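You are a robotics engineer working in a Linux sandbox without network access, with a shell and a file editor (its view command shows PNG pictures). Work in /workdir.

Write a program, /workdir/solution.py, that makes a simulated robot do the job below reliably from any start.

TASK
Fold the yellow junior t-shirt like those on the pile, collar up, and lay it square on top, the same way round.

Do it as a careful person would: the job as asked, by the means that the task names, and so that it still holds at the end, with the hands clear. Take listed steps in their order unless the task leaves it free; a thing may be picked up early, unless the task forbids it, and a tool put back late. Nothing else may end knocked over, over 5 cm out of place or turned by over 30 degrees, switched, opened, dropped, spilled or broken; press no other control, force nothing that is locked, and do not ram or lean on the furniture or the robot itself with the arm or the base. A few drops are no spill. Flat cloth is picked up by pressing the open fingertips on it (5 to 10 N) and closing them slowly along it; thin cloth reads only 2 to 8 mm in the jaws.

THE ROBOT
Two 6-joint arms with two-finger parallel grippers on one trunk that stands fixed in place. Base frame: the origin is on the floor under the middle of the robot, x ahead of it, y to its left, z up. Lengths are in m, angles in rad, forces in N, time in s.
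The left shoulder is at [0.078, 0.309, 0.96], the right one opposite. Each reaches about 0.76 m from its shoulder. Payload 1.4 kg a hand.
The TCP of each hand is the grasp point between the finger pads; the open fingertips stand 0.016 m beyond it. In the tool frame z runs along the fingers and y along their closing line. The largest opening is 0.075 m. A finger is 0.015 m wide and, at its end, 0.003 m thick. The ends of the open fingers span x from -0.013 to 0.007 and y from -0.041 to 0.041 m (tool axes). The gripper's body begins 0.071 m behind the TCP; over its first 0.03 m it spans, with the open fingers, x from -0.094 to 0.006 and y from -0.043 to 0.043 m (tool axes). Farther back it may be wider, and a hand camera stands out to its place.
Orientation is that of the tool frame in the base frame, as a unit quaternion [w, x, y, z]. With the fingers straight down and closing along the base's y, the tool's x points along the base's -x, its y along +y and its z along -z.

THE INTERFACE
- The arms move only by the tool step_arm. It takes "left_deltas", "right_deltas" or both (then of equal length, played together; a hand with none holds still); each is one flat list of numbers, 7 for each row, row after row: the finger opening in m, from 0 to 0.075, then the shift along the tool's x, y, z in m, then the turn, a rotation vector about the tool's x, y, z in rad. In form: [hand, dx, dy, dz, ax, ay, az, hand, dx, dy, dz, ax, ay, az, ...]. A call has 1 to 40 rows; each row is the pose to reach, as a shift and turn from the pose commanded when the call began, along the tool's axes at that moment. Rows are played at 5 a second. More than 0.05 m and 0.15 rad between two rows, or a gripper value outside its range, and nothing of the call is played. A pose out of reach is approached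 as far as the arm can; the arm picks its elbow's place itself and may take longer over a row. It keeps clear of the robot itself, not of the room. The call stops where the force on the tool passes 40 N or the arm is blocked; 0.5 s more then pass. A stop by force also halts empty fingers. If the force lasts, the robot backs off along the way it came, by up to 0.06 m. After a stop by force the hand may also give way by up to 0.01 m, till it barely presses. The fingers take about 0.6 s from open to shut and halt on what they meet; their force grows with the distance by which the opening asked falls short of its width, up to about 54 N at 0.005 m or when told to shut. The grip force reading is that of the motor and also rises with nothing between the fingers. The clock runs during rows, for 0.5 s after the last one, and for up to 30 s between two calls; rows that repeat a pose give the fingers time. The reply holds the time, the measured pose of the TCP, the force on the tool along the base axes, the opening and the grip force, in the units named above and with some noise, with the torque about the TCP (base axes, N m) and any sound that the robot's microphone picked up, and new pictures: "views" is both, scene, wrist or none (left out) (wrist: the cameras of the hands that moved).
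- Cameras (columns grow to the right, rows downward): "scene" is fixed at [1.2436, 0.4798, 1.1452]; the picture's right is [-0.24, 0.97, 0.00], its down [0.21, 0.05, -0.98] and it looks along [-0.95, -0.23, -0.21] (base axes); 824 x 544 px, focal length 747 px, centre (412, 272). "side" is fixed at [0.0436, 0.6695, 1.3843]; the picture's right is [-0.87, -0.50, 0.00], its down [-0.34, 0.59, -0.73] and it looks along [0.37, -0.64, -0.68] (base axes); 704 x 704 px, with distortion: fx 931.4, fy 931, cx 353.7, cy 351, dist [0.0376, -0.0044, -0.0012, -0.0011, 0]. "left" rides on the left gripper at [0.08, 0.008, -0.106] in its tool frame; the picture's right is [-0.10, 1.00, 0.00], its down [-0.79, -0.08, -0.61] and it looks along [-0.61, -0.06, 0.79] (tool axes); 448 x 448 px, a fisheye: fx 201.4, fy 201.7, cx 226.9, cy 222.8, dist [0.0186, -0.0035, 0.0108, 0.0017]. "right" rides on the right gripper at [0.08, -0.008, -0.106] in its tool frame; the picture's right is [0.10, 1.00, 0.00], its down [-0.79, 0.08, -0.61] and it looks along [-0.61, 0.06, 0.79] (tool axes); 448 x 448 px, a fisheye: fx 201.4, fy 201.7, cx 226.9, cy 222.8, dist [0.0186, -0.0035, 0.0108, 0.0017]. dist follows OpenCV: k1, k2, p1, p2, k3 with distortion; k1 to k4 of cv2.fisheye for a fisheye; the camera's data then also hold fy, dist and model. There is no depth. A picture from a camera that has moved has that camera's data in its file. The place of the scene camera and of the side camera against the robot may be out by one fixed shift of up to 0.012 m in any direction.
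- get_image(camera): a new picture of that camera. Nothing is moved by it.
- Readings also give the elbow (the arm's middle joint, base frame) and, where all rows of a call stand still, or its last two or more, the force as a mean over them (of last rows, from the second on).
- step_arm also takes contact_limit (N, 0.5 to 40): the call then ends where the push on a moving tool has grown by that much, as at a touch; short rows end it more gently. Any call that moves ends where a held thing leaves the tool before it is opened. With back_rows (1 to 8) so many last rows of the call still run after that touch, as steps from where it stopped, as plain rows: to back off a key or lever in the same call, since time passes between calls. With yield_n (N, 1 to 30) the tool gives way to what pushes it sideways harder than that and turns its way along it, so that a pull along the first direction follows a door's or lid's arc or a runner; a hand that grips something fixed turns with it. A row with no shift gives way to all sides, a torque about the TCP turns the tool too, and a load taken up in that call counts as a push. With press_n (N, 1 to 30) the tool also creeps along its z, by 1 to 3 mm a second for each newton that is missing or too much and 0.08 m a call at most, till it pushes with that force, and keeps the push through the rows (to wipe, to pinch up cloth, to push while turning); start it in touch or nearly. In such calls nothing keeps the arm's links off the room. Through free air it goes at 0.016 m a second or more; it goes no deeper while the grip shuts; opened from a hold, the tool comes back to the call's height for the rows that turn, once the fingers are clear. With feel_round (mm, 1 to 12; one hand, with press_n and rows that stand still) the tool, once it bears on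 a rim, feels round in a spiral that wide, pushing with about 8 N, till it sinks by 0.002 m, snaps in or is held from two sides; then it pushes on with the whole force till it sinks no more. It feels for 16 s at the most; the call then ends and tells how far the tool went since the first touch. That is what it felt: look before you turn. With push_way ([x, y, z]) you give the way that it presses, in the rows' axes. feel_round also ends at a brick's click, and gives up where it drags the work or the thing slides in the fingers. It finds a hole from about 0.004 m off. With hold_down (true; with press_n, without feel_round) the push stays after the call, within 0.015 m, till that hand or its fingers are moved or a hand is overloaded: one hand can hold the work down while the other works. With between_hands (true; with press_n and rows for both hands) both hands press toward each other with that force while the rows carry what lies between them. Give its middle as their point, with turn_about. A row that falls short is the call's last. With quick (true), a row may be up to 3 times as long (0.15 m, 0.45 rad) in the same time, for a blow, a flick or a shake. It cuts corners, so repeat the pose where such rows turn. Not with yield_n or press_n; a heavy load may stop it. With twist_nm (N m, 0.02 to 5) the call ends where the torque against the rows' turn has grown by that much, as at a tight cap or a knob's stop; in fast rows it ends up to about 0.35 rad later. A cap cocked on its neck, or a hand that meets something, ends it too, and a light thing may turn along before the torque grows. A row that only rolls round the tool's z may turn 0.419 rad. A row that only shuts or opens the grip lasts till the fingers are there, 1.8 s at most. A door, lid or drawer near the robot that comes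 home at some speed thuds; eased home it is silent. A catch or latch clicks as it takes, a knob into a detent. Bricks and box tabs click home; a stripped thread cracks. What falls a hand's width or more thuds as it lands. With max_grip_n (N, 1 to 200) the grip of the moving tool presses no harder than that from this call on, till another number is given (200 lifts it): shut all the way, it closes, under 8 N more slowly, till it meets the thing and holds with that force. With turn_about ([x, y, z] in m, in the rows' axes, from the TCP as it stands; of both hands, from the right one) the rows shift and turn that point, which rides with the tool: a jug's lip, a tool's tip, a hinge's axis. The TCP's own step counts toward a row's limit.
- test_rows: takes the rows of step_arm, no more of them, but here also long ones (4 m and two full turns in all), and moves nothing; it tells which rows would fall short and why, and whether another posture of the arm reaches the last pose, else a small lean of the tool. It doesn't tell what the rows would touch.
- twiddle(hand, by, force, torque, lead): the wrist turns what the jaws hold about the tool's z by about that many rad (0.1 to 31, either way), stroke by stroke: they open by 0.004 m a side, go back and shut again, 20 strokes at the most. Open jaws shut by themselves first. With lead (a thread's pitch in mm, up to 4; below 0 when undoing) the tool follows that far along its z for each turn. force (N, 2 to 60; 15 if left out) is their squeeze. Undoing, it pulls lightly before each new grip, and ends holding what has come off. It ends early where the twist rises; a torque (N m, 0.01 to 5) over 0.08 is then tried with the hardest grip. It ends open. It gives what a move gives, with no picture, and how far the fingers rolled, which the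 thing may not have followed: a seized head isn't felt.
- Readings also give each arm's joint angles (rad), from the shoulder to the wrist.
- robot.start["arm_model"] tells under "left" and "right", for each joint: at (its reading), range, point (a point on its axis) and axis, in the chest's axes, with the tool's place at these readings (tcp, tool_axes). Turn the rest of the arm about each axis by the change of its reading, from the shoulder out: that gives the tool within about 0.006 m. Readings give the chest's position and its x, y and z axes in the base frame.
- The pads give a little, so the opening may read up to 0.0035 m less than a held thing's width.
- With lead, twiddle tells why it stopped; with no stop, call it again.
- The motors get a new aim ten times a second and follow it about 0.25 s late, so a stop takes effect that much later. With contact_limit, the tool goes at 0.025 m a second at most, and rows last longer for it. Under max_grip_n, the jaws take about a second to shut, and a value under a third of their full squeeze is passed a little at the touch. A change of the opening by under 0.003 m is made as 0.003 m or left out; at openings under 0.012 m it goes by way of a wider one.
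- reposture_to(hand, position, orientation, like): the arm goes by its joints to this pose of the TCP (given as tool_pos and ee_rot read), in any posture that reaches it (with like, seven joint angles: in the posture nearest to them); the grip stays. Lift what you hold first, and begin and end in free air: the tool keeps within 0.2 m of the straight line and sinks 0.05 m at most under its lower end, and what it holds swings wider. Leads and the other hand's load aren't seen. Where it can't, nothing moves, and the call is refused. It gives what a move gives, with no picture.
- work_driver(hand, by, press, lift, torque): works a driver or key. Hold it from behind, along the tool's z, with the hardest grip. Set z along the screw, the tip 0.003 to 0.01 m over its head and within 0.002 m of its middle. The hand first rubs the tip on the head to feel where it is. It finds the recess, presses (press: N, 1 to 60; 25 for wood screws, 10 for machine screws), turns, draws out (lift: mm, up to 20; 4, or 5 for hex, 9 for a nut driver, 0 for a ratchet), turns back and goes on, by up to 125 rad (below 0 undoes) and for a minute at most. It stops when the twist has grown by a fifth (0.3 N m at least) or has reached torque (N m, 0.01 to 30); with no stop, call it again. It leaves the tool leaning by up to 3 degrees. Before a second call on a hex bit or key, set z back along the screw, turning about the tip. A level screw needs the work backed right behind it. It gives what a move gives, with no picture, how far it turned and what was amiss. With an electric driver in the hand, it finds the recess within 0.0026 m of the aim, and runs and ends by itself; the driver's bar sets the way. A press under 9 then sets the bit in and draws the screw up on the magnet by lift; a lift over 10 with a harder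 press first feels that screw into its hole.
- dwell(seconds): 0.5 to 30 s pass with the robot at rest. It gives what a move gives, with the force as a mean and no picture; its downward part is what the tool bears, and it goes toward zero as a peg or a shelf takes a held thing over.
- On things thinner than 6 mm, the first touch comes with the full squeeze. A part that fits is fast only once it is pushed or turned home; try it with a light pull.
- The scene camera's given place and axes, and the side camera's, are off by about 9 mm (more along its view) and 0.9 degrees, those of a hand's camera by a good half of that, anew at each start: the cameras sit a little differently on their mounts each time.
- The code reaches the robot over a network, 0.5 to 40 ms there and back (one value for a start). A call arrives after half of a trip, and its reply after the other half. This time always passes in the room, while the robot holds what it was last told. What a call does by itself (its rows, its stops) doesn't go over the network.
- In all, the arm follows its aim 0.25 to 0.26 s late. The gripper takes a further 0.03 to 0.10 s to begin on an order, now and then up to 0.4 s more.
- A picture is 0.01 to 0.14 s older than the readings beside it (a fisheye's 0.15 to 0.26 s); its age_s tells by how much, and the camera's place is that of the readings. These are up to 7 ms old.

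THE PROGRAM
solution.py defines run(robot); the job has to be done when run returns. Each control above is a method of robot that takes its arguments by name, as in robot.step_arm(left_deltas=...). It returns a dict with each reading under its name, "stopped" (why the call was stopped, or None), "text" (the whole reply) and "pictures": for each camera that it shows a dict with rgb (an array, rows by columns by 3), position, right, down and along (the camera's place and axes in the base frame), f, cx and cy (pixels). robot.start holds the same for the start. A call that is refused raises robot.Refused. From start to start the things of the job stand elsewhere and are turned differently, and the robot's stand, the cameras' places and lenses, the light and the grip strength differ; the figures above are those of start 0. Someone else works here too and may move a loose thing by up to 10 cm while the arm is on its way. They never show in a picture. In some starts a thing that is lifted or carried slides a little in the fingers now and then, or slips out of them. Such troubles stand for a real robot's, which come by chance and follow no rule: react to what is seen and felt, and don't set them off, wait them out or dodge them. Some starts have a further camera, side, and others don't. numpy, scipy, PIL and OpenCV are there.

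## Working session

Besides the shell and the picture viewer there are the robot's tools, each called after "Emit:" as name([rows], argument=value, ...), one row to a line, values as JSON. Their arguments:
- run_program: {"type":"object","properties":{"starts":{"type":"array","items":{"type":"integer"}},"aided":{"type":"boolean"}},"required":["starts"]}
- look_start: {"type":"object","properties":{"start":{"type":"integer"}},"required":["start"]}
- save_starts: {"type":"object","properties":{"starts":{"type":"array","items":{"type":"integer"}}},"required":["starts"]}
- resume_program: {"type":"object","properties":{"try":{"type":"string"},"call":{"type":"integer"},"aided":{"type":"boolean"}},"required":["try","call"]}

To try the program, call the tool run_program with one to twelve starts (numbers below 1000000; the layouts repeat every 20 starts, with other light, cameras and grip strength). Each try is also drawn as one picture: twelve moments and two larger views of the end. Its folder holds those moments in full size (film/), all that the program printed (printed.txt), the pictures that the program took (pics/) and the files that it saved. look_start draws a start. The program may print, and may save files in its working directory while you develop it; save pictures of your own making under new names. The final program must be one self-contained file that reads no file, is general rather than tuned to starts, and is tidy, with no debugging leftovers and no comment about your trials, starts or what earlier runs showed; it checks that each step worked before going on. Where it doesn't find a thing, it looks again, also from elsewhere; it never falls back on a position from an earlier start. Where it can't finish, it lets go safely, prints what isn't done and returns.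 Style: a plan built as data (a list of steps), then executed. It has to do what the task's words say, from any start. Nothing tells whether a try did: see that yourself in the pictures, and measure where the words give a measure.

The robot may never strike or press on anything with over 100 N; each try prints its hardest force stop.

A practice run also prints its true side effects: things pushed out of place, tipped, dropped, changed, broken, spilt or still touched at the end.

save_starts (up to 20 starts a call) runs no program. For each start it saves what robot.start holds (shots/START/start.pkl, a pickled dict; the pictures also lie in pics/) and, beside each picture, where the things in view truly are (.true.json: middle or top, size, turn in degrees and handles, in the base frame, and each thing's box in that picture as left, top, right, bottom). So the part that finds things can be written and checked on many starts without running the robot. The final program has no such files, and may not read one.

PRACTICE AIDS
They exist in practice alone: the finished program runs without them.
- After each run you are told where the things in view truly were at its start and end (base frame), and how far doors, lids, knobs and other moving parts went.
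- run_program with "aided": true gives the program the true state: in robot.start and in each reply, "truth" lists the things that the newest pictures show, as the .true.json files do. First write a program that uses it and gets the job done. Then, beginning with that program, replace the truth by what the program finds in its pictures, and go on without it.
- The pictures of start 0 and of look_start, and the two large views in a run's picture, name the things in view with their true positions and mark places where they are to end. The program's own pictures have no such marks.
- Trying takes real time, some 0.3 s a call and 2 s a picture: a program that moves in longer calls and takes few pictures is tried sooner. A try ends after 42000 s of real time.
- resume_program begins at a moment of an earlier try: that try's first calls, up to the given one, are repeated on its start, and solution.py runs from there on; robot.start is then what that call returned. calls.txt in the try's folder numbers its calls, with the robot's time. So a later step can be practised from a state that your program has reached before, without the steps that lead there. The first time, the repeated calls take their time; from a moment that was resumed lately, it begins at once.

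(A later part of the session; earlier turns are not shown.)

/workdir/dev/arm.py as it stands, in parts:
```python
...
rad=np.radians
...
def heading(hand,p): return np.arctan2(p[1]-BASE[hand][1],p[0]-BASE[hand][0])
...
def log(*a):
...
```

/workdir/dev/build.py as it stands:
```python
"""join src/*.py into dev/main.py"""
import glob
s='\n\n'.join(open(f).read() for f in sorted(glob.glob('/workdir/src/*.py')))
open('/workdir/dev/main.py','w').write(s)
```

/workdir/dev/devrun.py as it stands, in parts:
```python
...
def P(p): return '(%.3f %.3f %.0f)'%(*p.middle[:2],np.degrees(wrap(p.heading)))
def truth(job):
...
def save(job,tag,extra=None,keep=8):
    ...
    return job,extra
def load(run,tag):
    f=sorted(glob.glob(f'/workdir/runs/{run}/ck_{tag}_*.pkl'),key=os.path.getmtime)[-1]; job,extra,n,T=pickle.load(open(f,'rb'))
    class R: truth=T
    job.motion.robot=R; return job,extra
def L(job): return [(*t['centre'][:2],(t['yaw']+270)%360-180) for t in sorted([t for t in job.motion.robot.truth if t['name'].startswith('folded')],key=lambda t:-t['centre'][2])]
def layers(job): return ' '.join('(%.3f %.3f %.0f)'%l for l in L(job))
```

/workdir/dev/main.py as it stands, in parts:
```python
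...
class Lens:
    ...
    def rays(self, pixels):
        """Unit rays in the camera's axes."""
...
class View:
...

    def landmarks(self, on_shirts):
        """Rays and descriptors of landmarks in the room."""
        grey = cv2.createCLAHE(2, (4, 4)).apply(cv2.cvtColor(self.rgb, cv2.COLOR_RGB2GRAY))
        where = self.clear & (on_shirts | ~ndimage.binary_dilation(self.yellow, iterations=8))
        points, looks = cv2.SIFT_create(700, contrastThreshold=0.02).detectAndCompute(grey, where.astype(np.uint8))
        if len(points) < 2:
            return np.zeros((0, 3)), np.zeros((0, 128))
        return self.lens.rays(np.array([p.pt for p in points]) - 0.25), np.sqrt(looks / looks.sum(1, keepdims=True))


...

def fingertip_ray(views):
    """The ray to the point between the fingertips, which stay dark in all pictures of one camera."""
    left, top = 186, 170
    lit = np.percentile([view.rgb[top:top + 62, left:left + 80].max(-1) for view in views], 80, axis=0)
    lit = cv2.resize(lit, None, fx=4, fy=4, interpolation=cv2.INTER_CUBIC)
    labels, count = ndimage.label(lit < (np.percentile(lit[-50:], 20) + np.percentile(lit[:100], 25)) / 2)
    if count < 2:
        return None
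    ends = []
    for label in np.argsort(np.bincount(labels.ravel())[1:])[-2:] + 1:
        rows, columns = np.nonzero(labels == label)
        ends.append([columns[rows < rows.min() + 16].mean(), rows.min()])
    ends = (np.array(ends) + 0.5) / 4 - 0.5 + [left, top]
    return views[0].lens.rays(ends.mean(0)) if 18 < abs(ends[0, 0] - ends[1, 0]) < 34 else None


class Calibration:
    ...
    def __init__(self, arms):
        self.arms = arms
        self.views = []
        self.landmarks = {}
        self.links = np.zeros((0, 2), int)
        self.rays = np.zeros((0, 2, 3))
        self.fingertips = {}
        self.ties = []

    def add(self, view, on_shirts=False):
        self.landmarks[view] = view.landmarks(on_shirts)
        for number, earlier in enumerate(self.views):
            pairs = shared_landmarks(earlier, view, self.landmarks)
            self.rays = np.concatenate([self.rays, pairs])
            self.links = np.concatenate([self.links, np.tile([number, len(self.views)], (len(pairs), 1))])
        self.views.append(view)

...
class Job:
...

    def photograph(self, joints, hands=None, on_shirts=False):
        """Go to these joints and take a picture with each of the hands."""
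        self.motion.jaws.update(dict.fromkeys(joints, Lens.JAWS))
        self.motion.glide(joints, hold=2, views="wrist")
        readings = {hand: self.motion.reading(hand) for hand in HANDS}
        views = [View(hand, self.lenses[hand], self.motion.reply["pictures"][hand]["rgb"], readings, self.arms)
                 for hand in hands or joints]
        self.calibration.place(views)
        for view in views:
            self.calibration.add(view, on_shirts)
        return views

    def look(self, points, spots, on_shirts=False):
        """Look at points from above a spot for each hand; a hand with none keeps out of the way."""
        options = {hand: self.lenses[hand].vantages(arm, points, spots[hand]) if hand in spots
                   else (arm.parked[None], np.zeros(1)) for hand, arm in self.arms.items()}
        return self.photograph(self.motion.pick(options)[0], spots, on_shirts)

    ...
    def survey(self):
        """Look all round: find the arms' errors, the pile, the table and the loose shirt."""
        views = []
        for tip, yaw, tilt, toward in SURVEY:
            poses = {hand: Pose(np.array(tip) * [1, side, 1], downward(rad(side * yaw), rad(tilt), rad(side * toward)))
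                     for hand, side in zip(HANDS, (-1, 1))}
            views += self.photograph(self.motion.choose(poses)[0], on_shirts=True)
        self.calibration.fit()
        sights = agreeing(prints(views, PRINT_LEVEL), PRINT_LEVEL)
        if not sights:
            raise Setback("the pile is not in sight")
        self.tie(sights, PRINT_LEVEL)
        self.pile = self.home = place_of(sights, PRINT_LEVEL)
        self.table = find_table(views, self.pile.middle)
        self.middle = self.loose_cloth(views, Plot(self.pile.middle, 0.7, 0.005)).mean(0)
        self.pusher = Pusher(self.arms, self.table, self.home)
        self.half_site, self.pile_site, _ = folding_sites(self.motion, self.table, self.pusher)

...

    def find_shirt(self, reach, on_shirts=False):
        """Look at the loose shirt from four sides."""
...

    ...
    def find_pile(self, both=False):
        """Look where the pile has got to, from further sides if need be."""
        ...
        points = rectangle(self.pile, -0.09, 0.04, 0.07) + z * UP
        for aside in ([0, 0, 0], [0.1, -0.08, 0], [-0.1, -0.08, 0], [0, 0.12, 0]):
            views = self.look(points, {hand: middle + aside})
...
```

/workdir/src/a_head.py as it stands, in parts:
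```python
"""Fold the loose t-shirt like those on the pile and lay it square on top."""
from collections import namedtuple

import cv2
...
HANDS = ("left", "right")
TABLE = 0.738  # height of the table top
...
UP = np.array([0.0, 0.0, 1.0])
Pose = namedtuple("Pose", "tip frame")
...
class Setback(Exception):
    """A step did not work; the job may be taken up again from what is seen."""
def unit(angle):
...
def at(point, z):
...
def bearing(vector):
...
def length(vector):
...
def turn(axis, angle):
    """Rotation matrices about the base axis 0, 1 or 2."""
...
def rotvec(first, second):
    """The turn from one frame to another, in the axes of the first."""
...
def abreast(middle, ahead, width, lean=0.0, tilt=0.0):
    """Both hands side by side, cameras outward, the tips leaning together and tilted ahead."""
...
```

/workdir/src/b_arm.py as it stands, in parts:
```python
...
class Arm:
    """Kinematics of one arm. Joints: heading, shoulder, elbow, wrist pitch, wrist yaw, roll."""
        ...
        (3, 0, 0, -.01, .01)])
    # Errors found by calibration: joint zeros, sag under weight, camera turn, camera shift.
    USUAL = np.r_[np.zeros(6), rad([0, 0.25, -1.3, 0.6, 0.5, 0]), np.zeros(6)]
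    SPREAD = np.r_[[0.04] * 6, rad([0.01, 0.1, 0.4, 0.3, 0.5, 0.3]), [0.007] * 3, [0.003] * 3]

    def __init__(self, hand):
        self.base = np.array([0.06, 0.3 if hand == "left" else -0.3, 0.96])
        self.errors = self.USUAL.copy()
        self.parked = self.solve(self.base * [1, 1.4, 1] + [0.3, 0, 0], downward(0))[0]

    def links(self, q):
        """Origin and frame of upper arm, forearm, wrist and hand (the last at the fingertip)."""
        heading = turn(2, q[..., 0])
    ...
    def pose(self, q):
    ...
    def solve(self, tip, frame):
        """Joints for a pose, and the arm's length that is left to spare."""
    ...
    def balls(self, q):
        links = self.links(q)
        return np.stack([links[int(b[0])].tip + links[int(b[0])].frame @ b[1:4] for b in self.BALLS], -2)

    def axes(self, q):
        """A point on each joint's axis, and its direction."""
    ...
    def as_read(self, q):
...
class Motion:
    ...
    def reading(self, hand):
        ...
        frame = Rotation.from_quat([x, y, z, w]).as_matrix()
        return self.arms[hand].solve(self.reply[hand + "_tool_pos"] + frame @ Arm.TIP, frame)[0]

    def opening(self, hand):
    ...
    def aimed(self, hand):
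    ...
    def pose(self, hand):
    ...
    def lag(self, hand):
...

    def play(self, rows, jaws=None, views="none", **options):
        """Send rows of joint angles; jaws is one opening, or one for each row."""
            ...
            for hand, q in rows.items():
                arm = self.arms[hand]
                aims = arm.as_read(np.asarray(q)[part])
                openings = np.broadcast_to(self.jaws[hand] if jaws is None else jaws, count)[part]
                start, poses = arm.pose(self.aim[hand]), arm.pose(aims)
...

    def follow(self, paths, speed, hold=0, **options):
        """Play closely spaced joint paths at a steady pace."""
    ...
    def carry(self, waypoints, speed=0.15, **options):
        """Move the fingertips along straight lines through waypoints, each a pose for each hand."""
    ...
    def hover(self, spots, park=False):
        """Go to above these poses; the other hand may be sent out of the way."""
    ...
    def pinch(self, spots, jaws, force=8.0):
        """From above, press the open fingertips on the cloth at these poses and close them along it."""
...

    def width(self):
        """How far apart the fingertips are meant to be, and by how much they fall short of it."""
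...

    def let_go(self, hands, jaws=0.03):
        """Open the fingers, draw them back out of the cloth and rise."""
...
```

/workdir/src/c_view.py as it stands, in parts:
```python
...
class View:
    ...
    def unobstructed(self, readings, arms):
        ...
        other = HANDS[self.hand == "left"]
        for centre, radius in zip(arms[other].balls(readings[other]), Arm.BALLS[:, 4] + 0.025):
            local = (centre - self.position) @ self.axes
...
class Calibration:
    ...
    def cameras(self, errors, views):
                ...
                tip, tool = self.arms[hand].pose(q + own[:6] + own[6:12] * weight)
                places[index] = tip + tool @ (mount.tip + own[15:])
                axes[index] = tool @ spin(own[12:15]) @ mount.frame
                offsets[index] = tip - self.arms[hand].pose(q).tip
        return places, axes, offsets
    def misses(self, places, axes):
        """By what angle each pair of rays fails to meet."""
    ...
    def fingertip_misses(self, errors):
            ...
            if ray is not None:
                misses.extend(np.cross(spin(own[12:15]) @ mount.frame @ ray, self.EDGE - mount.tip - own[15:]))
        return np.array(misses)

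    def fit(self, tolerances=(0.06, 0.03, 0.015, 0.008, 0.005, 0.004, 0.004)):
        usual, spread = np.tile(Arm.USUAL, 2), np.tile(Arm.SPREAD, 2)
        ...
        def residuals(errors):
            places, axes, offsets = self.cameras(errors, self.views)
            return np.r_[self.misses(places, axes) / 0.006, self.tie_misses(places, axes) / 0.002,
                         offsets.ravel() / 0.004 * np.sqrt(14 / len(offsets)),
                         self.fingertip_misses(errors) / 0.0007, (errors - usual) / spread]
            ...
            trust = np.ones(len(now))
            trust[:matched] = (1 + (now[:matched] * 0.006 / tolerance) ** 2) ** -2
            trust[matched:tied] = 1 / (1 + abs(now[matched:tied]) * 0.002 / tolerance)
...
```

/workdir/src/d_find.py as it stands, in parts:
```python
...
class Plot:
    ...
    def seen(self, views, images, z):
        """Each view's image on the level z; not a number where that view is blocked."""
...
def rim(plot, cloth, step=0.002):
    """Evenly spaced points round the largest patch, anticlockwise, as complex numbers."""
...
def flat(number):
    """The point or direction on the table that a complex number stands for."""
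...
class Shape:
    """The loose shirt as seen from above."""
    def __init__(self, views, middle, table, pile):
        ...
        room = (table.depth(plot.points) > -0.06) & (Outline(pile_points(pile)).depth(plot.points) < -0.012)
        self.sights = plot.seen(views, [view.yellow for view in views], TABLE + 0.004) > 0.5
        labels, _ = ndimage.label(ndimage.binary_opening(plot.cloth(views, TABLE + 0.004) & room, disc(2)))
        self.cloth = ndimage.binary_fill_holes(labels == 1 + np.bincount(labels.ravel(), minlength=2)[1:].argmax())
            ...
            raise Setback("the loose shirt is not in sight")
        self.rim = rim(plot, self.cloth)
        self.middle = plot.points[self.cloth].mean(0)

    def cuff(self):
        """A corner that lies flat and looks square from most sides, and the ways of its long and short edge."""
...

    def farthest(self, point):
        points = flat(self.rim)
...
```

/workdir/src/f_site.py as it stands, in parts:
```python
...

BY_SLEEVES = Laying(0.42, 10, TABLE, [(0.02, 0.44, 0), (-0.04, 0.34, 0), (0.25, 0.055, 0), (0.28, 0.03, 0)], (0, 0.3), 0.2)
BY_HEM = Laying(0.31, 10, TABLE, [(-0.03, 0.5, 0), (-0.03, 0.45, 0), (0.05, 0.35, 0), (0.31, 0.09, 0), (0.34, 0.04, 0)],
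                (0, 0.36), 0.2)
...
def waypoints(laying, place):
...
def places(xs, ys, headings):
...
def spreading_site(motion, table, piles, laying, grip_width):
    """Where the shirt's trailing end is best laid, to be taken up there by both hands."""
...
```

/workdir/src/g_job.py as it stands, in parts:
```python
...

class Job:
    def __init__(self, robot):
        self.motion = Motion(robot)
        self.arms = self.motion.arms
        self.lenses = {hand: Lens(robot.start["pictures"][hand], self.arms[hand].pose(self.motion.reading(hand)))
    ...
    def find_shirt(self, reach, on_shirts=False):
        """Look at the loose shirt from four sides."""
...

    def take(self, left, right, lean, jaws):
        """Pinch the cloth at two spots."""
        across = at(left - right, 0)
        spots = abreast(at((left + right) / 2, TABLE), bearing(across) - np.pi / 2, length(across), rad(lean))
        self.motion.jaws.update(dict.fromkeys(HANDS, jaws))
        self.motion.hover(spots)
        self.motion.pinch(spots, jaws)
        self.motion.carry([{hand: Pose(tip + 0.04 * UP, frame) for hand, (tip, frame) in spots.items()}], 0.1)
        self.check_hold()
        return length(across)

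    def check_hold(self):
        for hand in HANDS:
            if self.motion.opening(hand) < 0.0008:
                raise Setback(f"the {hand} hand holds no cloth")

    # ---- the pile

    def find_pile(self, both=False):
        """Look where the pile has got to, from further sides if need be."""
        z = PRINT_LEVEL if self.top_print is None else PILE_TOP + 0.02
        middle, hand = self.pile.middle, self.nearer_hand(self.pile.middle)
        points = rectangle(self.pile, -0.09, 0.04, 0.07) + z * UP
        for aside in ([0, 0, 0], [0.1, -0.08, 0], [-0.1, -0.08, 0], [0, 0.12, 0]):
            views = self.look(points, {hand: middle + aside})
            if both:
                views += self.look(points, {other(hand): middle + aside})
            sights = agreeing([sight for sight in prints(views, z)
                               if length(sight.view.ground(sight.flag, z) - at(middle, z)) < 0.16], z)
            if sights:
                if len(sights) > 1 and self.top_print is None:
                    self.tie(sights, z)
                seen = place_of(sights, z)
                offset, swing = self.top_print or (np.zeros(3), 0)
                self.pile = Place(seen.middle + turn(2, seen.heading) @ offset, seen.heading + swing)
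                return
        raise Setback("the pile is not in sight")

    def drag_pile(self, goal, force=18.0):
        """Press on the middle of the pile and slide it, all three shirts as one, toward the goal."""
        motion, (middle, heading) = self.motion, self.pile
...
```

```bash
cd /workdir; python3 - <<'EOF'
def sub(p,*pairs):
    s=open(p).read()
    for a,b in zip(pairs[::2],pairs[1::2]):
        assert s.count(a)==1,(p,a,s.count(a))
        s=s.replace(a,b)
    open(p,'w').write(s)
open('dev/ed.py','w').write('''def sub(p,*pairs):
    p='/workdir/src/'+p; s=open(p).read()
    for a,b in zip(pairs[::2],pairs[1::2]):
        assert s.count(a)==1,(p,a,s.count(a))
        s=s.replace(a,b)
    open(p,'w').write(s)
def between(p,a,b,new):
    p='/workdir/src/'+p; s=open(p).read(); assert s.count(a)==1,(a,s.count(a)); i=s.index(a); j=s.index(b,i+1) if b else len(s)
    open(p,'w').write(s[:i]+new+s[j:])
''')
import sys; sys.path.insert(0,'dev')
from ed import *
sub('a_head.py','from collections import namedtuple\n','import re\nfrom collections import namedtuple\n')
sub('b_arm.py',
'''camera turn, camera shift.
    USUAL = np.r_[np.zeros(6), rad([0, 0.25, -1.3, 0.6, 0.5, 0]), np.zeros(6)]
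    SPREAD = np.r_[[0.04] * 6, rad([0.01, 0.1, 0.4, 0.3, 0.5, 0.3]), [0.007] * 3, [0.003] * 3]
''','''camera turn, camera shift, base shift.
    USUAL = np.r_[np.zeros(6), rad([0, 0.25, -1.3, 0.6, 0.5, 0]), np.zeros(9)]
    SPREAD = np.r_[[0.04] * 6, rad([0.01, 0.1, 0.4, 0.3, 0.5, 0.3]), [0.007] * 3, [0.004] * 3, [0.01] * 3]
''',
'''        self.base = np.array([0.06, 0.3 if hand == "left" else -0.3, 0.96])
''','''        self.nominal_base = np.array([0.06, 0.3 if hand == "left" else -0.3, 0.96])
''',
'''    def links(self, q):
''','''    @property
    def base(self):
        return self.nominal_base + self.errors[18:]

    def links(self, q):
''',
'''        links = self.links(q)
        return np.stack([links[int(b[0])].tip + links[int(b[0])].frame @ b[1:4] for b in self.BALLS], -2)
''','''        """The balls' centres where the robot itself takes them to be."""
        links = self.links(q - self.errors[:6])
        return np.stack([links[int(b[0])].tip + links[int(b[0])].frame @ b[1:4] for b in self.BALLS], -2) - self.errors[18:]
''',
'''        return self.arms[hand].solve(self.reply[hand + "_tool_pos"] + frame @ Arm.TIP, frame)[0]
''','''        arm = self.arms[hand]
        return arm.solve(self.reply[hand + "_tool_pos"] + frame @ Arm.TIP + arm.errors[18:], frame)[0]
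''')
between('b_arm.py','    def play(self','    def follow(self','''    def play(self, rows, jaws=None, views="none", tries=3, **options):
        """Send rows of joint angles; jaws is one opening, or one for each row."""
        count = len(next(iter(rows.values())))
        deltas, ends = {}, {}
        for hand, q in rows.items():
            arm = self.arms[hand]
            aims = arm.as_read(np.asarray(q)[:40])
            openings = np.broadcast_to(self.jaws[hand] if jaws is None else jaws, count)[:40]
            start, poses = arm.pose(self.aim[hand]), arm.pose(aims)
            shift = (poses.tip - start.tip - (poses.frame - start.frame) @ Arm.TIP) @ start.frame
            deltas[hand + "_deltas"] = np.column_stack([openings, shift, rotvec(start.frame, poses.frame)]).ravel().tolist()
            ends[hand] = aims[-1], float(openings[-1])
        self.reply = self.robot.step_arm(views=views if count <= 40 else "none", **deltas, **options)
        stopped, short = self.reply["stopped"], re.search(r"out of reach.*?row (\\d+)", self.reply["text"])
        for hand, (aim, opening) in ends.items():
            self.aim[hand], self.jaws[hand] = aim, opening
            if stopped or short:
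                self.aim_anew(hand, settle=not stopped)
        if stopped or (short and not tries):
            raise Setback(f"a move ended early ({stopped or 'out of reach'})")
        if short or count > 40:
            first, lead = (min(int(short[1]), count - 1), 3) if short else (40, 1)
            rest = {hand: [*np.linspace(self.aimed(hand), q[first], lead + 1)[1:], *q[first + 1:]] for hand, q in rows.items()}
            if np.ndim(jaws):
                jaws = [jaws[first]] * lead + list(jaws[first + 1:])
            self.play(rest, jaws, views, tries - bool(short), **options)

    def aim_anew(self, hand, settle):
        """Take up the aim from where the hand is; after a pose out of reach the robot has to be told so."""
        self.aim[hand] = self.reading(hand)
        if settle:
            try:
                self.reply = self.robot.reposture_to(hand=hand, position=list(self.reply[hand + "_tool_pos"]),
                                                     orientation=list(self.reply[hand + "_ee_rot"]),
                                                     like=list(self.reply[hand + "_joint angles"]))
            except self.robot.Refused:
                pass

''')
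between('b_arm.py','    def width(self','    def let_go(self','''    def tension(self):
        """By how much the cloth between the hands holds them back."""
        across = self.pose("left").tip - self.pose("right").tip
        return (self.lag("right") - self.lag("left")) @ across / length(across)

''')
sub('c_view.py',
'zip(arms[other].balls(readings[other]), Arm','zip(arms[other].balls(readings[other] + arms[other].errors[:6]), Arm',
'''                places[index] = tip + tool @ (mount.tip + own[15:])
''','''                places[index] = tip + tool @ (mount.tip + own[15:18]) + own[18:] - self.arms[hand].errors[18:]
''',
'offsets[index] = tip - self.arms[hand].pose(q).tip','offsets[index] = tip + own[18:] - self.arms[hand].pose(q).tip',
'self.EDGE - mount.tip - own[15:])','self.EDGE - mount.tip - own[15:18])',
'''self.misses(places, axes) / 0.006, self''','''self.misses(places, axes) / 0.005, self''',
'(now[:matched] * 0.006 / tolerance)','(now[:matched] * 0.005 / tolerance)',
'offsets.ravel() / 0.004 * np.sqrt(14 / len(offsets)),','offsets.ravel() / 0.004 / np.sqrt(len(offsets)),',
'0.008, 0.005, 0.004, 0.004)','0.008, 0.006, 0.005, 0.005)')
sub('d_find.py',
'''        self.sights = plot.seen(views, [view.yellow for view in views], TABLE + 0.004) > 0.5
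''','',
'''        self.rim = rim(plot, self.cloth)
''','''        self.sights = ndimage.binary_dilation(self.cloth, iterations=25) & (
            plot.seen(views, [view.yellow for view in views], TABLE + 0.004) > 0.5)
        self.rim = rim(plot, self.cloth)
''',
'''    def farthest(self, point):''','''    def end(self, heading):
        """The left and the right corner of the end that points against this heading."""
        points = flat(self.rim)
        along = points @ unit(heading)
        points = points[along < along.min() + 0.14]
        return [points[(points @ unit(heading + side * 0.75 * np.pi)).argmax()] for side in (1, -1)]

    def farthest(self, point):''')
sub('f_site.py','[(0.02, 0.44, 0), (-0.04, 0.34, 0), (0.25, 0.055, 0), (0.28, 0.03, 0)]','[(0, 0.44, 0), (-0.06, 0.34, 0), (0.2, 0.07, 0), (0.23, 0.035, 0)]')
between('g_job.py','    def take(self','    # ---- the pile\n','''    def take(self, left, right, lean, jaws):
        """Pinch the cloth at two spots and raise it a little; gives the width between them."""
        across = at(left - right, 0)
        spots = abreast(at((left + right) / 2, TABLE), bearing(across) - np.pi / 2, length(across), rad(lean))
        self.motion.jaws.update(dict.fromkeys(HANDS, jaws))
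        self.motion.hover(spots)
        self.motion.pinch(spots, jaws)
        self.check_hold()
        return spots

    def check_hold(self):
        for hand in HANDS:
            if self.motion.opening(hand) < 0.0008:
                raise Setback(f"the {hand} hand holds no cloth")

    def hang_and_lay(self, spots, laying, site, stride, tension):
        """Lift what the hands have pinched, draw it taut by feel, and lay it down."""
        width = length(spots["left"].tip - spots["right"].tip)
        path = [{hand: Pose(tip + height * UP, frame) for hand, (tip, frame) in spots.items()} for height in (0.02, 0.14)]
        while width < 0.56:
            self.motion.carry(path + waypoints(laying._replace(width=width), site)[:1])
            excess = self.motion.tension() - tension
            self.log('   width %.3f tension %.3f' % (width, excess + tension))
            if excess > -0.008:
                width -= np.clip(excess / 0.6, -0.02, 0.04)
                break
            path, width = [], width + stride
        self.check_hold()
        self.hook('hang')
        self.motion.carry(waypoints(laying._replace(width=width), site))
        self.check_hold()
        self.motion.let_go(HANDS)
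        self.middle = site.middle + np.mean(laying.extent) * unit(site.heading)
        self.heading = site.heading

    def open_out(self):
        """Hang the shirt up by a cuff and the point farthest from it, and lay it down with the hem toward the robot."""
        site = spreading_site(self.motion, self.table, [self.pile], BY_SLEEVES, 0.28)
        self.find_shirt(0.12, on_shirts=True)
        self.hook('heap')
        corner, along, inward = self.shirt.cuff()
        far = self.shirt.farthest(corner)
        spots = corner + 0.03 * along + 0.017 * inward, far + 0.018 * (corner - far) / length(corner - far)
        self.hang_and_lay(self.take(*sorted(spots, key=lambda spot: -spot[1]), 28, 0.05), BY_SLEEVES, site, 0.05, 0.028)

    def turn_over(self):
        """Hang the shirt up by its hem, and lay it down on its face with the collar toward the robot."""
        site = spreading_site(self.motion, self.table, [self.pile], BY_HEM, 0.25)
        self.find_shirt(0.18, on_shirts=True)
        self.hook('hem')
        left, right = self.shirt.end(self.heading)
        across = (left - right) / length(left - right)
        inward = np.cross(across, UP)
        self.hang_and_lay(self.take(left + 0.02 * (inward - across), right + 0.02 * (inward + across), 10, 0.035),
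                          BY_HEM, site, 0.03, 0.02)

''')
sub('g_job.py','class Job:\n','class Job:\n    log = hook = staticmethod(lambda *a: None)  # DEV\n\n')
s=open('dev/devrun.py').read()
s=s.replace("def load(run,tag):\n    f=sorted","def load(run,tag):\n    f=sorted").replace("    class R: truth=T\n","    class R: truth=T\n    for a in job.arms.values():\n        if len(a.errors)==18: a.errors=np.r_[a.errors,0,0,0]; a.nominal_base=a.__dict__.pop('base')\n")
s+='''
def brief(job):
    sh,_=truth(job)
    return 'open %.2f hem %s sleeves %s neck %s'%(sh['lies_open'],*[np.array(sh['own_corners'])[k:k+2].tolist() for k in(0,2)],sh['neck']) if sh else '-'
def hook(job,tag):
    if tag=='hang': job.motion.robot.get_image(camera='scene')
    else: log('  truth',brief(job))
    job.count=getattr(job,'count',0)+1; save(job,tag+(str(job.count) if tag=='hang' else ''),keep=4)
Job.log=staticmethod(log); Job.hook=hook
'''
open('dev/devrun.py','w').write(s)
EOF
python3 dev/build.py; python3 - <<'EOF'
import pickle,glob
print([k for k in pickle.load(open(glob.glob('/workdir/shots/*/start.pkl')[0],'rb'))])
EOF
grep -n "reposture_to" dev/arm.py | cut -c1-250
cat > /tmp/a.py <<'EOF'
import sys; sys.path.insert(0,'/workdir/dev')
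from devrun import *
for s in (10,13,18,1):
    job,_=load(f'065_start{s}','heap'); job.calibration.fit(); sh,pl=truth(job); oc=np.array(sh['own_corners']); R=turn(2,bearing(oc[3]-oc[2]))
    S=Shape(job.calibration.views[-4:],job.middle,job.table,job.pile); c,e,i=S.cuff(); print(s,((c-oc[3])@R)[:2],((S.farthest(c)-oc[2])@R)[:2],job.arms['left'].errors[15:])
for s in (16,7):
    job,_=load(f'065_start{s}','laid1'); job.calibration.fit(); sh,pl=truth(job)
    S=Shape(job.calibration.views[-4:],job.middle,job.table,job.pile); print(S.end(0.),sh['own_corners'][:2])
EOF
python3 /tmp/a.py
```

```text
['stopped', 'text', 'clock', 'left_tool_pos', 'left_ee_rot', 'left_force', 'left_torque', 'left_opening', 'left_finger_force', 'left_joint angles', 'left_elbow', 'right_tool_pos', 'right_ee_rot', 'right_force', 'right_torque', 'right_opening', 'right_finger_force', 'right_joint angles', 'right_elbow', 'chest position', 'chest axes', 'pictures', 'arm_model']
85:        o=s.robot.reposture_to(hand=h,position=[float(x) for x in np.array(p)-R@TIP],orientation=[float(q[i]) for i in (3,0,1,2)])
10 [ 0.011 -0.001] [-0.018  0.008] [-0.001  0.001 -0.     0.019 -0.003  0.008]
13 [ 0.013 -0.007] [-0.021  0.002] [ 0.003  0.005 -0.009 -0.005  0.    -0.002]
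18 [ 0.021 -0.004] [-0.015  0.017] [ 0.005 -0.     0.001  0.006  0.009  0.013]
1 [ 0.013 -0.005] [-0.018  0.007] [ 0.006  0.005  0.001 -0.012  0.001 -0.   ]
[array([0.393, 0.083, 0.   ]), array([ 0.414, -0.202,  0.   ])] [[0.392, 0.075, 0.749], [0.415, -0.201, 0.742]]
[array([0.429, 0.106, 0.   ]), array([ 0.471, -0.197,  0.   ])] [[0.429, 0.117, 0.751], [0.47, -0.189, 0.751]]
```

```bash
cd /workdir; python3 - <<'EOF'
import sys; sys.path.insert(0,'dev')
from ed import *
between('c_view.py','    def landmarks(self','def fingertip_ray','''    def landmarks(self):
        """Rays and descriptors of landmarks, and whether each belongs to the room rather than a shirt."""
        grey = cv2.createCLAHE(2, (4, 4)).apply(cv2.cvtColor(self.rgb, cv2.COLOR_RGB2GRAY))
        points, looks = cv2.SIFT_create(700, contrastThreshold=0.02).detectAndCompute(grey, self.clear.astype(np.uint8))
        pixels = np.array([point.pt for point in points]).reshape(-1, 2) - 0.25
        looks = np.sqrt(looks / looks.sum(1, keepdims=True)) if points else np.zeros((0, 128))
        near_cloth = ndimage.binary_dilation(self.yellow, iterations=8)
        return self.lens.rays(pixels), looks, ~near_cloth[tuple(pixels.astype(int).T[::-1])]


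def shared_landmarks(first, second, landmarks):
    """Pairs of rays under which two views see the same landmarks."""
    (rays, looks, _), (other_rays, other_looks, _) = landmarks[first], landmarks[second]
    if min(len(rays), len(other_rays)) < 6:
        return np.zeros((0, 2, 3))
    likeness = looks @ other_looks.T
    index, partner = np.arange(len(likeness)), likeness.argmax(1)
    mutual = likeness.argmax(0)[partner] == index
    best = likeness[index, partner]
    likeness[index, partner] = 0
    pairs = np.stack([rays, other_rays[partner]], 1)
    baseline = second.position - first.position
    miss = (np.cross(baseline, pairs[:, 0] @ first.axes.T) * (pairs[:, 1] @ second.axes.T)).sum(1)
    good = mutual & (1 - best < 0.55 * (1 - likeness.max(1))) & (abs(miss) < 0.16 * length(baseline))
    return pairs[good][:50] if good.sum() >= 6 and length(baseline) > 0.04 else pairs[:0]


''')
sub('c_view.py','''    def add(self, view, on_shirts=False):
        self.landmarks[view] = view.landmarks(on_shirts)
''','''    def forget_shirts(self):
        """Drop the landmarks on the shirts, which may have moved since."""
        self.landmarks = {view: [part[marks[2]] for part in marks] for view, marks in self.landmarks.items()}

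    def add(self, view):
        self.landmarks[view] = view.landmarks()
''')
sub('g_job.py','hands=None, on_shirts=False)','hands=None)','add(view, on_shirts)','add(view)','spots, on_shirts=False)','spots)','spots, on_shirts)','spots)',
'[0], on_shirts=True)','[0])','reach, on_shirts=False)','reach)','''        views = []
        for way in rad([45, 135]):
            views += self.look(points, {"left": self.middle + 0.14 * unit(way), "right": self.middle - 0.14 * unit(way)},
                               on_shirts)
        if on_shirts:
            self.calibration.fit()
''','''        self.calibration.forget_shirts()
        views = []
        for way in rad([45, 135]):
            views += self.look(points, {"left": self.middle + 0.14 * unit(way), "right": self.middle - 0.14 * unit(way)})
        self.calibration.fit()
''','(0.12, on_shirts=True)','(0.12)','(0.18, on_shirts=True)','(0.18)',
'''        for aside in ([0, 0, 0], [0.1''','''        self.calibration.forget_shirts()
        for aside in ([0, 0, 0], [0.1''')
sub('b_arm.py','''                self.reply = self.robot.reposture_to(hand=hand, position=list(self.reply[hand + "_tool_pos"]),
                                                     orientation=list(self.reply[hand + "_ee_rot"]),
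                                                     like=list(self.reply[hand + "_joint angles"]))
''','''                position, orientation, like = (np.asarray(self.reply[f"{hand}_{name}"]).tolist()
                                               for name in ("tool_pos", "ee_rot", "joint angles"))
                self.reply = self.robot.reposture_to(hand=hand, position=position, orientation=orientation, like=like)
''')
EOF
python3 dev/build.py; cat > solution.py <<'EOF'
import sys; sys.path.insert(0,'/workdir/dev')
from devrun import *
def run(robot):
    job,_=start(robot); m=job.motion; job.survey(); job.find_pile(both=True); job.home=job.pile
    log('pile',P(job.pile),P(truth(job)[1]))
    job.open_out(); job.turn_over(); job.find_shirt(.22); job.hook('shoulders')
EOF
python3 -m pyflakes dev/main.py 2>&1 | head
```

```text
python3.13: No module named pyflakes
```

Emit:
run_program(starts=[16,10,13,7,1,18,14,6], aided=true)

```text
start 16: the program ran to its end; ended at 123 s after 43 calls; force stops 0; side effects: none; picture: runs/066_start16/film.png
truly, at the start (base frame, m): yellow junior t-shirt middle [0.409, -0.032, 0.77], its own corners (two of the hem, then the upper outer ends) [[0.375, -0.045, 0.742], [0.421, -0.053, 0.742], [0.47, -0.1, 0.741], [0.378, 0.058, 0.741]], the middle of its top edge [0.466, 0.0, 0.741], 21% lying open; folded yellow t-shirt middle [0.485, -0.338, 0.792], turned -94.0 degrees; folded yellow t-shirt middle [0.484, -0.34, 0.771], turned -92.0 degrees; folded yellow t-shirt middle [0.49, -0.347, 0.75], turned -95.0 degrees
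truly, at the end (base frame, m): yellow junior t-shirt middle [0.529, 0.034, 0.748], its own corners (two of the hem, then the upper outer ends) [[0.682, 0.193, 0.759], [0.687, -0.088, 0.75], [0.449, -0.159, 0.748], [0.402, 0.209, 0.751]], the middle of its top edge [0.329, 0.04, 0.743], 79% lying open; folded yellow t-shirt middle [0.485, -0.338, 0.792], turned -94.0 degrees; folded yellow t-shirt middle [0.484, -0.34, 0.771], turned -92.0 degrees; folded yellow t-shirt middle [0.49, -0.347, 0.75], turned -95.0 degrees

start 10: the program ran to its end; ended at 123 s after 43 calls; force stops 0; side effects: none; picture: runs/066_start10/film.png
truly, at the start (base frame, m): yellow junior t-shirt middle [0.37, -0.038, 0.77], its own corners (two of the hem, then the upper outer ends) [[0.334, -0.039, 0.742], [0.374, -0.062, 0.742], [0.405, -0.123, 0.741], [0.371, 0.057, 0.741]], the middle of its top edge [0.434, -0.027, 0.741], 20% lying open; folded yellow t-shirt middle [0.43, -0.311, 0.792], turned -92.0 degrees; folded yellow t-shirt middle [0.429, -0.311, 0.771], turned -91.0 degrees; folded yellow t-shirt middle [0.434, -0.319, 0.75], turned -93.0 degrees
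truly, at the end (base frame, m): yellow junior t-shirt middle [0.526, 0.081, 0.748], its own corners (two of the hem, then the upper outer ends) [[0.688, 0.197, 0.751], [0.622, -0.091, 0.748], [0.376, -0.065, 0.741], [0.45, 0.265, 0.75]], the middle of its top edge [0.336, 0.145, 0.745], 72% lying open; folded yellow t-shirt middle [0.43, -0.311, 0.792], turned -92.0 degrees; folded yellow t-shirt middle [0.429, -0.311, 0.771], turned -91.0 degrees; folded yellow t-shirt middle [0.434, -0.319, 0.75], turned -93.0 degrees

start 13: the program ran to its end; ended at 131 s after 43 calls; force stops 0; side effects: none; picture: runs/066_start13/film.png
truly, at the start (base frame, m): yellow junior t-shirt middle [0.534, 0.145, 0.77], its own corners (two of the hem, then the upper outer ends) [[0.498, 0.152, 0.742], [0.533, 0.12, 0.742], [0.55, 0.055, 0.741], [0.555, 0.238, 0.741]], the middle of its top edge [0.599, 0.142, 0.741], 20% lying open; folded yellow t-shirt middle [0.504, -0.154, 0.792], turned -104.0 degrees; folded yellow t-shirt middle [0.502, -0.159, 0.771], turned -103.0 degrees; folded yellow t-shirt middle [0.507, -0.164, 0.75], turned -105.0 degrees
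truly, at the end (base frame, m): yellow junior t-shirt middle [0.527, 0.208, 0.747], its own corners (two of the hem, then the upper outer ends) [[0.682, 0.345, 0.758], [0.687, 0.07, 0.762], [0.427, 0.022, 0.741], [0.407, 0.375, 0.741]], the middle of its top edge [0.325, 0.214, 0.743], 77% lying open; folded yellow t-shirt middle [0.505, -0.154, 0.792], turned -104.0 degrees; folded yellow t-shirt middle [0.502, -0.159, 0.771], turned -103.0 degrees; folded yellow t-shirt middle [0.507, -0.164, 0.75], turned -105.0 degrees

start 7: the program ran to its end; ended at 125 s after 41 calls; force stops 0; side effects: none; picture: runs/066_start7/film.png
truly, at the start (base frame, m): yellow junior t-shirt middle [0.558, 0.028, 0.77], its own corners (two of the hem, then the upper outer ends) [[0.527, 0.009, 0.742], [0.574, 0.01, 0.742], [0.632, -0.026, 0.741], [0.509, 0.11, 0.741]], the middle of its top edge [0.606, 0.072, 0.741], 20% lying open; folded yellow t-shirt middle [0.557, -0.33, 0.792], turned -103.0 degrees
truly, at the end (base frame, m): yellow junior t-shirt middle [0.531, 0.011, 0.753], its own corners (two of the hem, then the upper outer ends) [[0.696, 0.084, 0.773], [0.583, -0.011, 0.772], [0.422, -0.088, 0.743], [0.432, 0.167, 0.759]], the middle of its top edge [0.339, -0.021, 0.755], 47% lying open; folded yellow t-shirt middle [0.557, -0.33, 0.792], turned -103.0 degrees; folded yellow t-shirt middle [0.555, -0.336, 0.771], turned -102.0 degrees; folded yellow t-shirt middle [0.559, -0.341, 0.75], turned -105.0 degrees

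start 1: the program ran to its end; ended at 129 s after 44 calls; force stops 0; side effects: none; picture: runs/066_start1/film.png
truly, at the start (base frame, m): yellow junior t-shirt middle [0.387, -0.19, 0.77], its own corners (two of the hem, then the upper outer ends) [[0.351, -0.183, 0.742], [0.386, -0.215, 0.742], [0.403, -0.28, 0.741], [0.408, -0.097, 0.741]], the middle of its top edge [0.452, -0.192, 0.741], 21% lying open; folded yellow t-shirt middle [0.47, -0.466, 0.792], turned -83.0 degrees; folded yellow t-shirt middle [0.471, -0.461, 0.771], turned -82.0 degrees; folded yellow t-shirt middle [0.478, -0.468, 0.75], turned -85.0 degrees
truly, at the end (base frame, m): yellow junior t-shirt middle [0.52, 0.073, 0.747], its own corners (two of the hem, then the upper outer ends) [[0.697, 0.193, 0.747], [0.625, -0.099, 0.75], [0.386, -0.096, 0.755], [0.459, 0.27, 0.741]], the middle of its top edge [0.324, 0.121, 0.745], 77% lying open

start 18: the program ran to its end; ended at 120 s after 43 calls; force stops 0; side effects: none; picture: runs/066_start18/film.png
truly, at the start (base frame, m): yellow junior t-shirt middle [0.371, 0.094, 0.77], its own corners (two of the hem, then the upper outer ends) [[0.343, 0.07, 0.742], [0.39, 0.079, 0.742], [0.452, 0.052, 0.741], [0.31, 0.168, 0.741]], the middle of its top edge [0.412, 0.145, 0.741], 21% lying open; folded yellow t-shirt middle [0.639, -0.129, 0.792], turned -19.0 degrees; folded yellow t-shirt middle [0.642, -0.133, 0.771], turned -18.0 degrees; folded yellow t-shirt middle [0.649, -0.129, 0.75], turned -21.0 degrees
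truly, at the end (base frame, m): yellow junior t-shirt middle [0.516, 0.264, 0.747], its own corners (two of the hem, then the upper outer ends) [[0.708, 0.349, 0.749], [0.62, 0.084, 0.753], [0.351, 0.12, 0.746], [0.436, 0.439, 0.759]], the middle of its top edge [0.326, 0.33, 0.745], 75% lying open; folded yellow t-shirt middle [0.639, -0.129, 0.792], turned -19.0 degrees; folded yellow t-shirt middle [0.642, -0.133, 0.771], turned -18.0 degrees; folded yellow t-shirt middle [0.649, -0.129, 0.75], turned -21.0 degrees

start 14: the program ran to its end; ended at 126 s after 44 calls; force stops 0; side effects: none; picture: runs/066_start14/film.png
truly, at the start (base frame, m): yellow junior t-shirt middle [0.286, -0.206, 0.77], its own corners (two of the hem, then the upper outer ends) [[0.251, -0.215, 0.742], [0.297, -0.229, 0.742], [0.34, -0.281, 0.741], [0.265, -0.113, 0.741]], the middle of its top edge [0.346, -0.18, 0.741], 21% lying open; folded yellow t-shirt middle [0.291, -0.421, 0.792], turned -77.0 degrees; folded yellow t-shirt middle [0.29, -0.417, 0.771], turned -76.0 degrees; folded yellow t-shirt middle [0.298, -0.42, 0.75], turned -79.0 degrees
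truly, at the end (base frame, m): yellow junior t-shirt middle [0.506, 0.078, 0.75], its own corners (two of the hem, then the upper outer ends) [[0.672, 0.172, 0.773], [0.622, -0.084, 0.747], [0.388, -0.072, 0.749], [0.412, 0.24, 0.758]], the middle of its top edge [0.319, 0.127, 0.746], 71% lying open

start 6: the program ran to its end; ended at 128 s after 42 calls; force stops 0; side effects: none; picture: runs/066_start6/film.png
truly, at the start (base frame, m): yellow junior t-shirt middle [0.441, 0.092, 0.77], its own corners (two of the hem, then the upper outer ends) [[0.41, 0.074, 0.742], [0.457, 0.073, 0.742], [0.513, 0.035, 0.741], [0.395, 0.176, 0.741]], the middle of its top edge [0.491, 0.134, 0.741], 21% lying open
truly, at the end (base frame, m): yellow junior t-shirt middle [0.526, 0.275, 0.748], its own corners (two of the hem, then the upper outer ends) [[0.7, 0.383, 0.756], [0.624, 0.119, 0.751], [0.39, 0.13, 0.742], [0.436, 0.452, 0.776]], the middle of its top edge [0.333, 0.323, 0.742], 73% lying open; folded yellow t-shirt middle [0.693, 0.008, 0.792], turned -55.0 degrees; folded yellow t-shirt middle [0.694, 0.006, 0.771], turned -57.0 degrees; folded yellow t-shirt middle [0.701, 0.006, 0.75], turned -60.0 degrees
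```

```bash
cd /workdir
for s in 16 10 13 7 1 18 14 6; do echo "== $s"; grep -v "step_arm\|== CK\|get_image" runs/066_start$s/log.txt | sed 's/width //; s/tension //' | tr '\n' ' ' | tr -s ' ' | cut -c1-900; echo; done; rm -f v/s.png; cd dev; python3 shape.py 66 hem 16,10,13,7,1,18,14,6 .3 350 1; cp ../v/s.png ../v/a.png; python3 shape.py 66 shoulders 16,10,13,7,1,18,14,6 .3 400 1
```

```text
== 16
pile (0.487 -0.336 -4) (0.485 -0.338 -4) truth open 0.21 hem [[0.375, -0.045, 0.742], [0.421, -0.053, 0.742]] sleeves [[0.47, -0.1, 0.741], [0.378, 0.058, 0.741]] neck [0.466, 0.0, 0.741] 0.181 0.002 0.231 0.002 0.281 0.002 0.331 0.003 0.381 0.009 0.431 0.026 truth open 0.56 hem [[0.363, 0.207, 0.742], [0.348, -0.076, 0.742]] sleeves [[0.518, -0.14, 0.764], [0.627, 0.25, 0.744]] neck [0.511, 0.063, 0.742] 0.250 0.003 0.280 0.013 truth open 0.79 hem [[0.682, 0.193, 0.759], [0.687, -0.088, 0.75]] sleeves [[0.449, -0.159, 0.748], [0.402, 0.209, 0.751]] neck [0.329, 0.04, 0.743] 

== 10
pile (0.429 -0.313 -2) (0.430 -0.311 -2) truth open 0.20 hem [[0.334, -0.039, 0.742], [0.374, -0.062, 0.742]] sleeves [[0.405, -0.123, 0.741], [0.371, 0.057, 0.741]] neck [0.434, -0.027, 0.741] 0.182 0.002 0.232 0.004 0.282 0.003 0.332 0.005 0.382 0.006 0.432 0.021 truth open 0.61 hem [[0.355, 0.201, 0.742], [0.348, -0.083, 0.742]] sleeves [[0.516, -0.161, 0.756], [0.628, 0.268, 0.741]] neck [0.487, 0.081, 0.742] 0.255 0.001 0.285 0.012 truth open 0.72 hem [[0.688, 0.197, 0.751], [0.622, -0.091, 0.748]] sleeves [[0.376, -0.065, 0.741], [0.45, 0.265, 0.75]] neck [0.336, 0.145, 0.745] 

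== 13
pile (0.508 -0.153 -14) (0.504 -0.154 -14) truth open 0.20 hem [[0.498, 0.152, 0.742], [0.533, 0.12, 0.742]] sleeves [[0.55, 0.055, 0.741], [0.555, 0.238, 0.741]] neck [0.599, 0.142, 0.741] 0.185 0.002 0.235 0.004 0.285 0.005 0.335 0.005 0.385 0.005 0.435 0.025 truth open 0.57 hem [[0.394, 0.284, 0.75], [0.402, 0.006, 0.742]] sleeves [[0.582, -0.05, 0.741], [0.615, 0.391, 0.741]] neck [0.551, 0.19, 0.742] 0.246 0.002 0.276 0.011 0.306 0.030 truth open 0.77 hem [[0.682, 0.345, 0.758], [0.687, 0.07, 0.762]] sleeves [[0.427, 0.022, 0.741], [0.407, 0.375, 0.741]] neck [0.325, 0.214, 0.743] 

== 7
pile (0.558 -0.329 -14) (0.557 -0.330 -13) truth open 0.20 hem [[0.527, 0.009, 0.742], [0.574, 0.01, 0.742]] sleeves [[0.632, -0.026, 0.741], [0.509, 0.11, 0.741]] neck [0.606, 0.072, 0.741] 0.179 -0.001 0.229 0.007 0.279 0.003 0.329 0.008 0.379 0.015 0.429 0.032 truth open 0.40 hem [[0.401, 0.068, 0.742], [0.556, -0.072, 0.752]] sleeves [[0.608, -0.115, 0.762], [0.613, 0.29, 0.742]] neck [0.539, 0.068, 0.742] 0.090 0.000 0.120 0.017 truth open 0.47 hem [[0.696, 0.084, 0.773], [0.583, -0.011, 0.772]] sleeves [[0.422, -0.088, 0.743], [0.432, 0.167, 0.759]] neck [0.339, -0.021, 0.755] 

== 1
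pile (0.472 -0.471 6) (0.470 -0.466 7) truth open 0.21 hem [[0.351, -0.183, 0.742], [0.386, -0.215, 0.742]] sleeves [[0.403, -0.28, 0.741], [0.408, -0.097, 0.741]] neck [0.452, -0.192, 0.741] 0.184 0.003 0.234 0.001 0.284 0.001 0.334 0.004 0.384 0.007 0.434 0.016 0.484 0.037 truth open 0.62 hem [[0.354, 0.25, 0.746], [0.324, -0.052, 0.742]] sleeves [[0.543, -0.123, 0.748], [0.63, 0.282, 0.742]] neck [0.538, 0.077, 0.742] 0.258 0.004 0.288 0.015 truth open 0.77 hem [[0.697, 0.193, 0.747], [0.625, -0.099, 0.75]] sleeves [[0.386, -0.096, 0.755], [0.459, 0.27, 0.741]] neck [0.324, 0.121, 0.745] 

== 18
pile (0.635 -0.126 71) (0.639 -0.129 71) truth open 0.21 hem [[0.343, 0.07, 0.742], [0.39, 0.079, 0.742]] sleeves [[0.452, 0.052, 0.741], [0.31, 0.168, 0.741]] neck [0.412, 0.145, 0.741] 0.182 0.002 0.232 0.002 0.282 0.002 0.332 0.006 0.382 0.004 0.432 0.019 0.482 0.044 truth open 0.58 hem [[0.351, 0.309, 0.742], [0.379, 0.031, 0.744]] sleeves [[0.571, 0.008, 0.753], [0.587, 0.407, 0.742]] neck [0.496, 0.207, 0.742] 0.257 0.000 0.287 0.011 0.317 0.025 truth open 0.75 hem [[0.708, 0.349, 0.749], [0.62, 0.084, 0.753]] sleeves [[0.351, 0.12, 0.746], [0.436, 0.439, 0.759]] neck [0.326, 0.33, 0.745] 

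== 14
pile (0.290 -0.421 13) (0.291 -0.421 13) truth open 0.21 hem [[0.251, -0.215, 0.742], [0.297, -0.229, 0.742]] sleeves [[0.34, -0.281, 0.741], [0.265, -0.113, 0.741]] neck [0.346, -0.18, 0.741] 0.183 -0.001 0.233 0.004 0.283 0.003 0.333 0.001 0.383 0.008 0.433 0.025 truth open 0.54 hem [[0.364, 0.184, 0.743], [0.346, -0.095, 0.742]] sleeves [[0.507, -0.14, 0.764], [0.632, 0.263, 0.741]] neck [0.499, 0.065, 0.743] 0.244 0.004 0.274 0.009 0.304 0.024 truth open 0.71 hem [[0.672, 0.172, 0.773], [0.622, -0.084, 0.747]] sleeves [[0.388, -0.072, 0.749], [0.412, 0.24, 0.758]] neck [0.319, 0.127, 0.746] 

== 6
pile (0.692 0.015 31) (0.692 0.012 31) truth open 0.21 hem [[0.41, 0.074, 0.742], [0.457, 0.073, 0.742]] sleeves [[0.513, 0.035, 0.741], [0.395, 0.176, 0.741]] neck [0.491, 0.134, 0.741] 0.181 0.005 0.231 0.005 0.281 0.009 0.331 0.005 0.381 0.011 0.431 0.024 truth open 0.58 hem [[0.367, 0.374, 0.742], [0.347, 0.108, 0.742]] sleeves [[0.483, 0.041, 0.756], [0.626, 0.441, 0.743]] neck [0.472, 0.272, 0.742] 0.235 0.000 0.265 0.011 0.295 0.025 truth open 0.73 hem [[0.7, 0.383, 0.756], [0.624, 0.119, 0.751]] sleeves [[0.39, 0.13, 0.742], [0.436, 0.452, 0.776]] neck [0.333, 0.323, 0.742] 
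```

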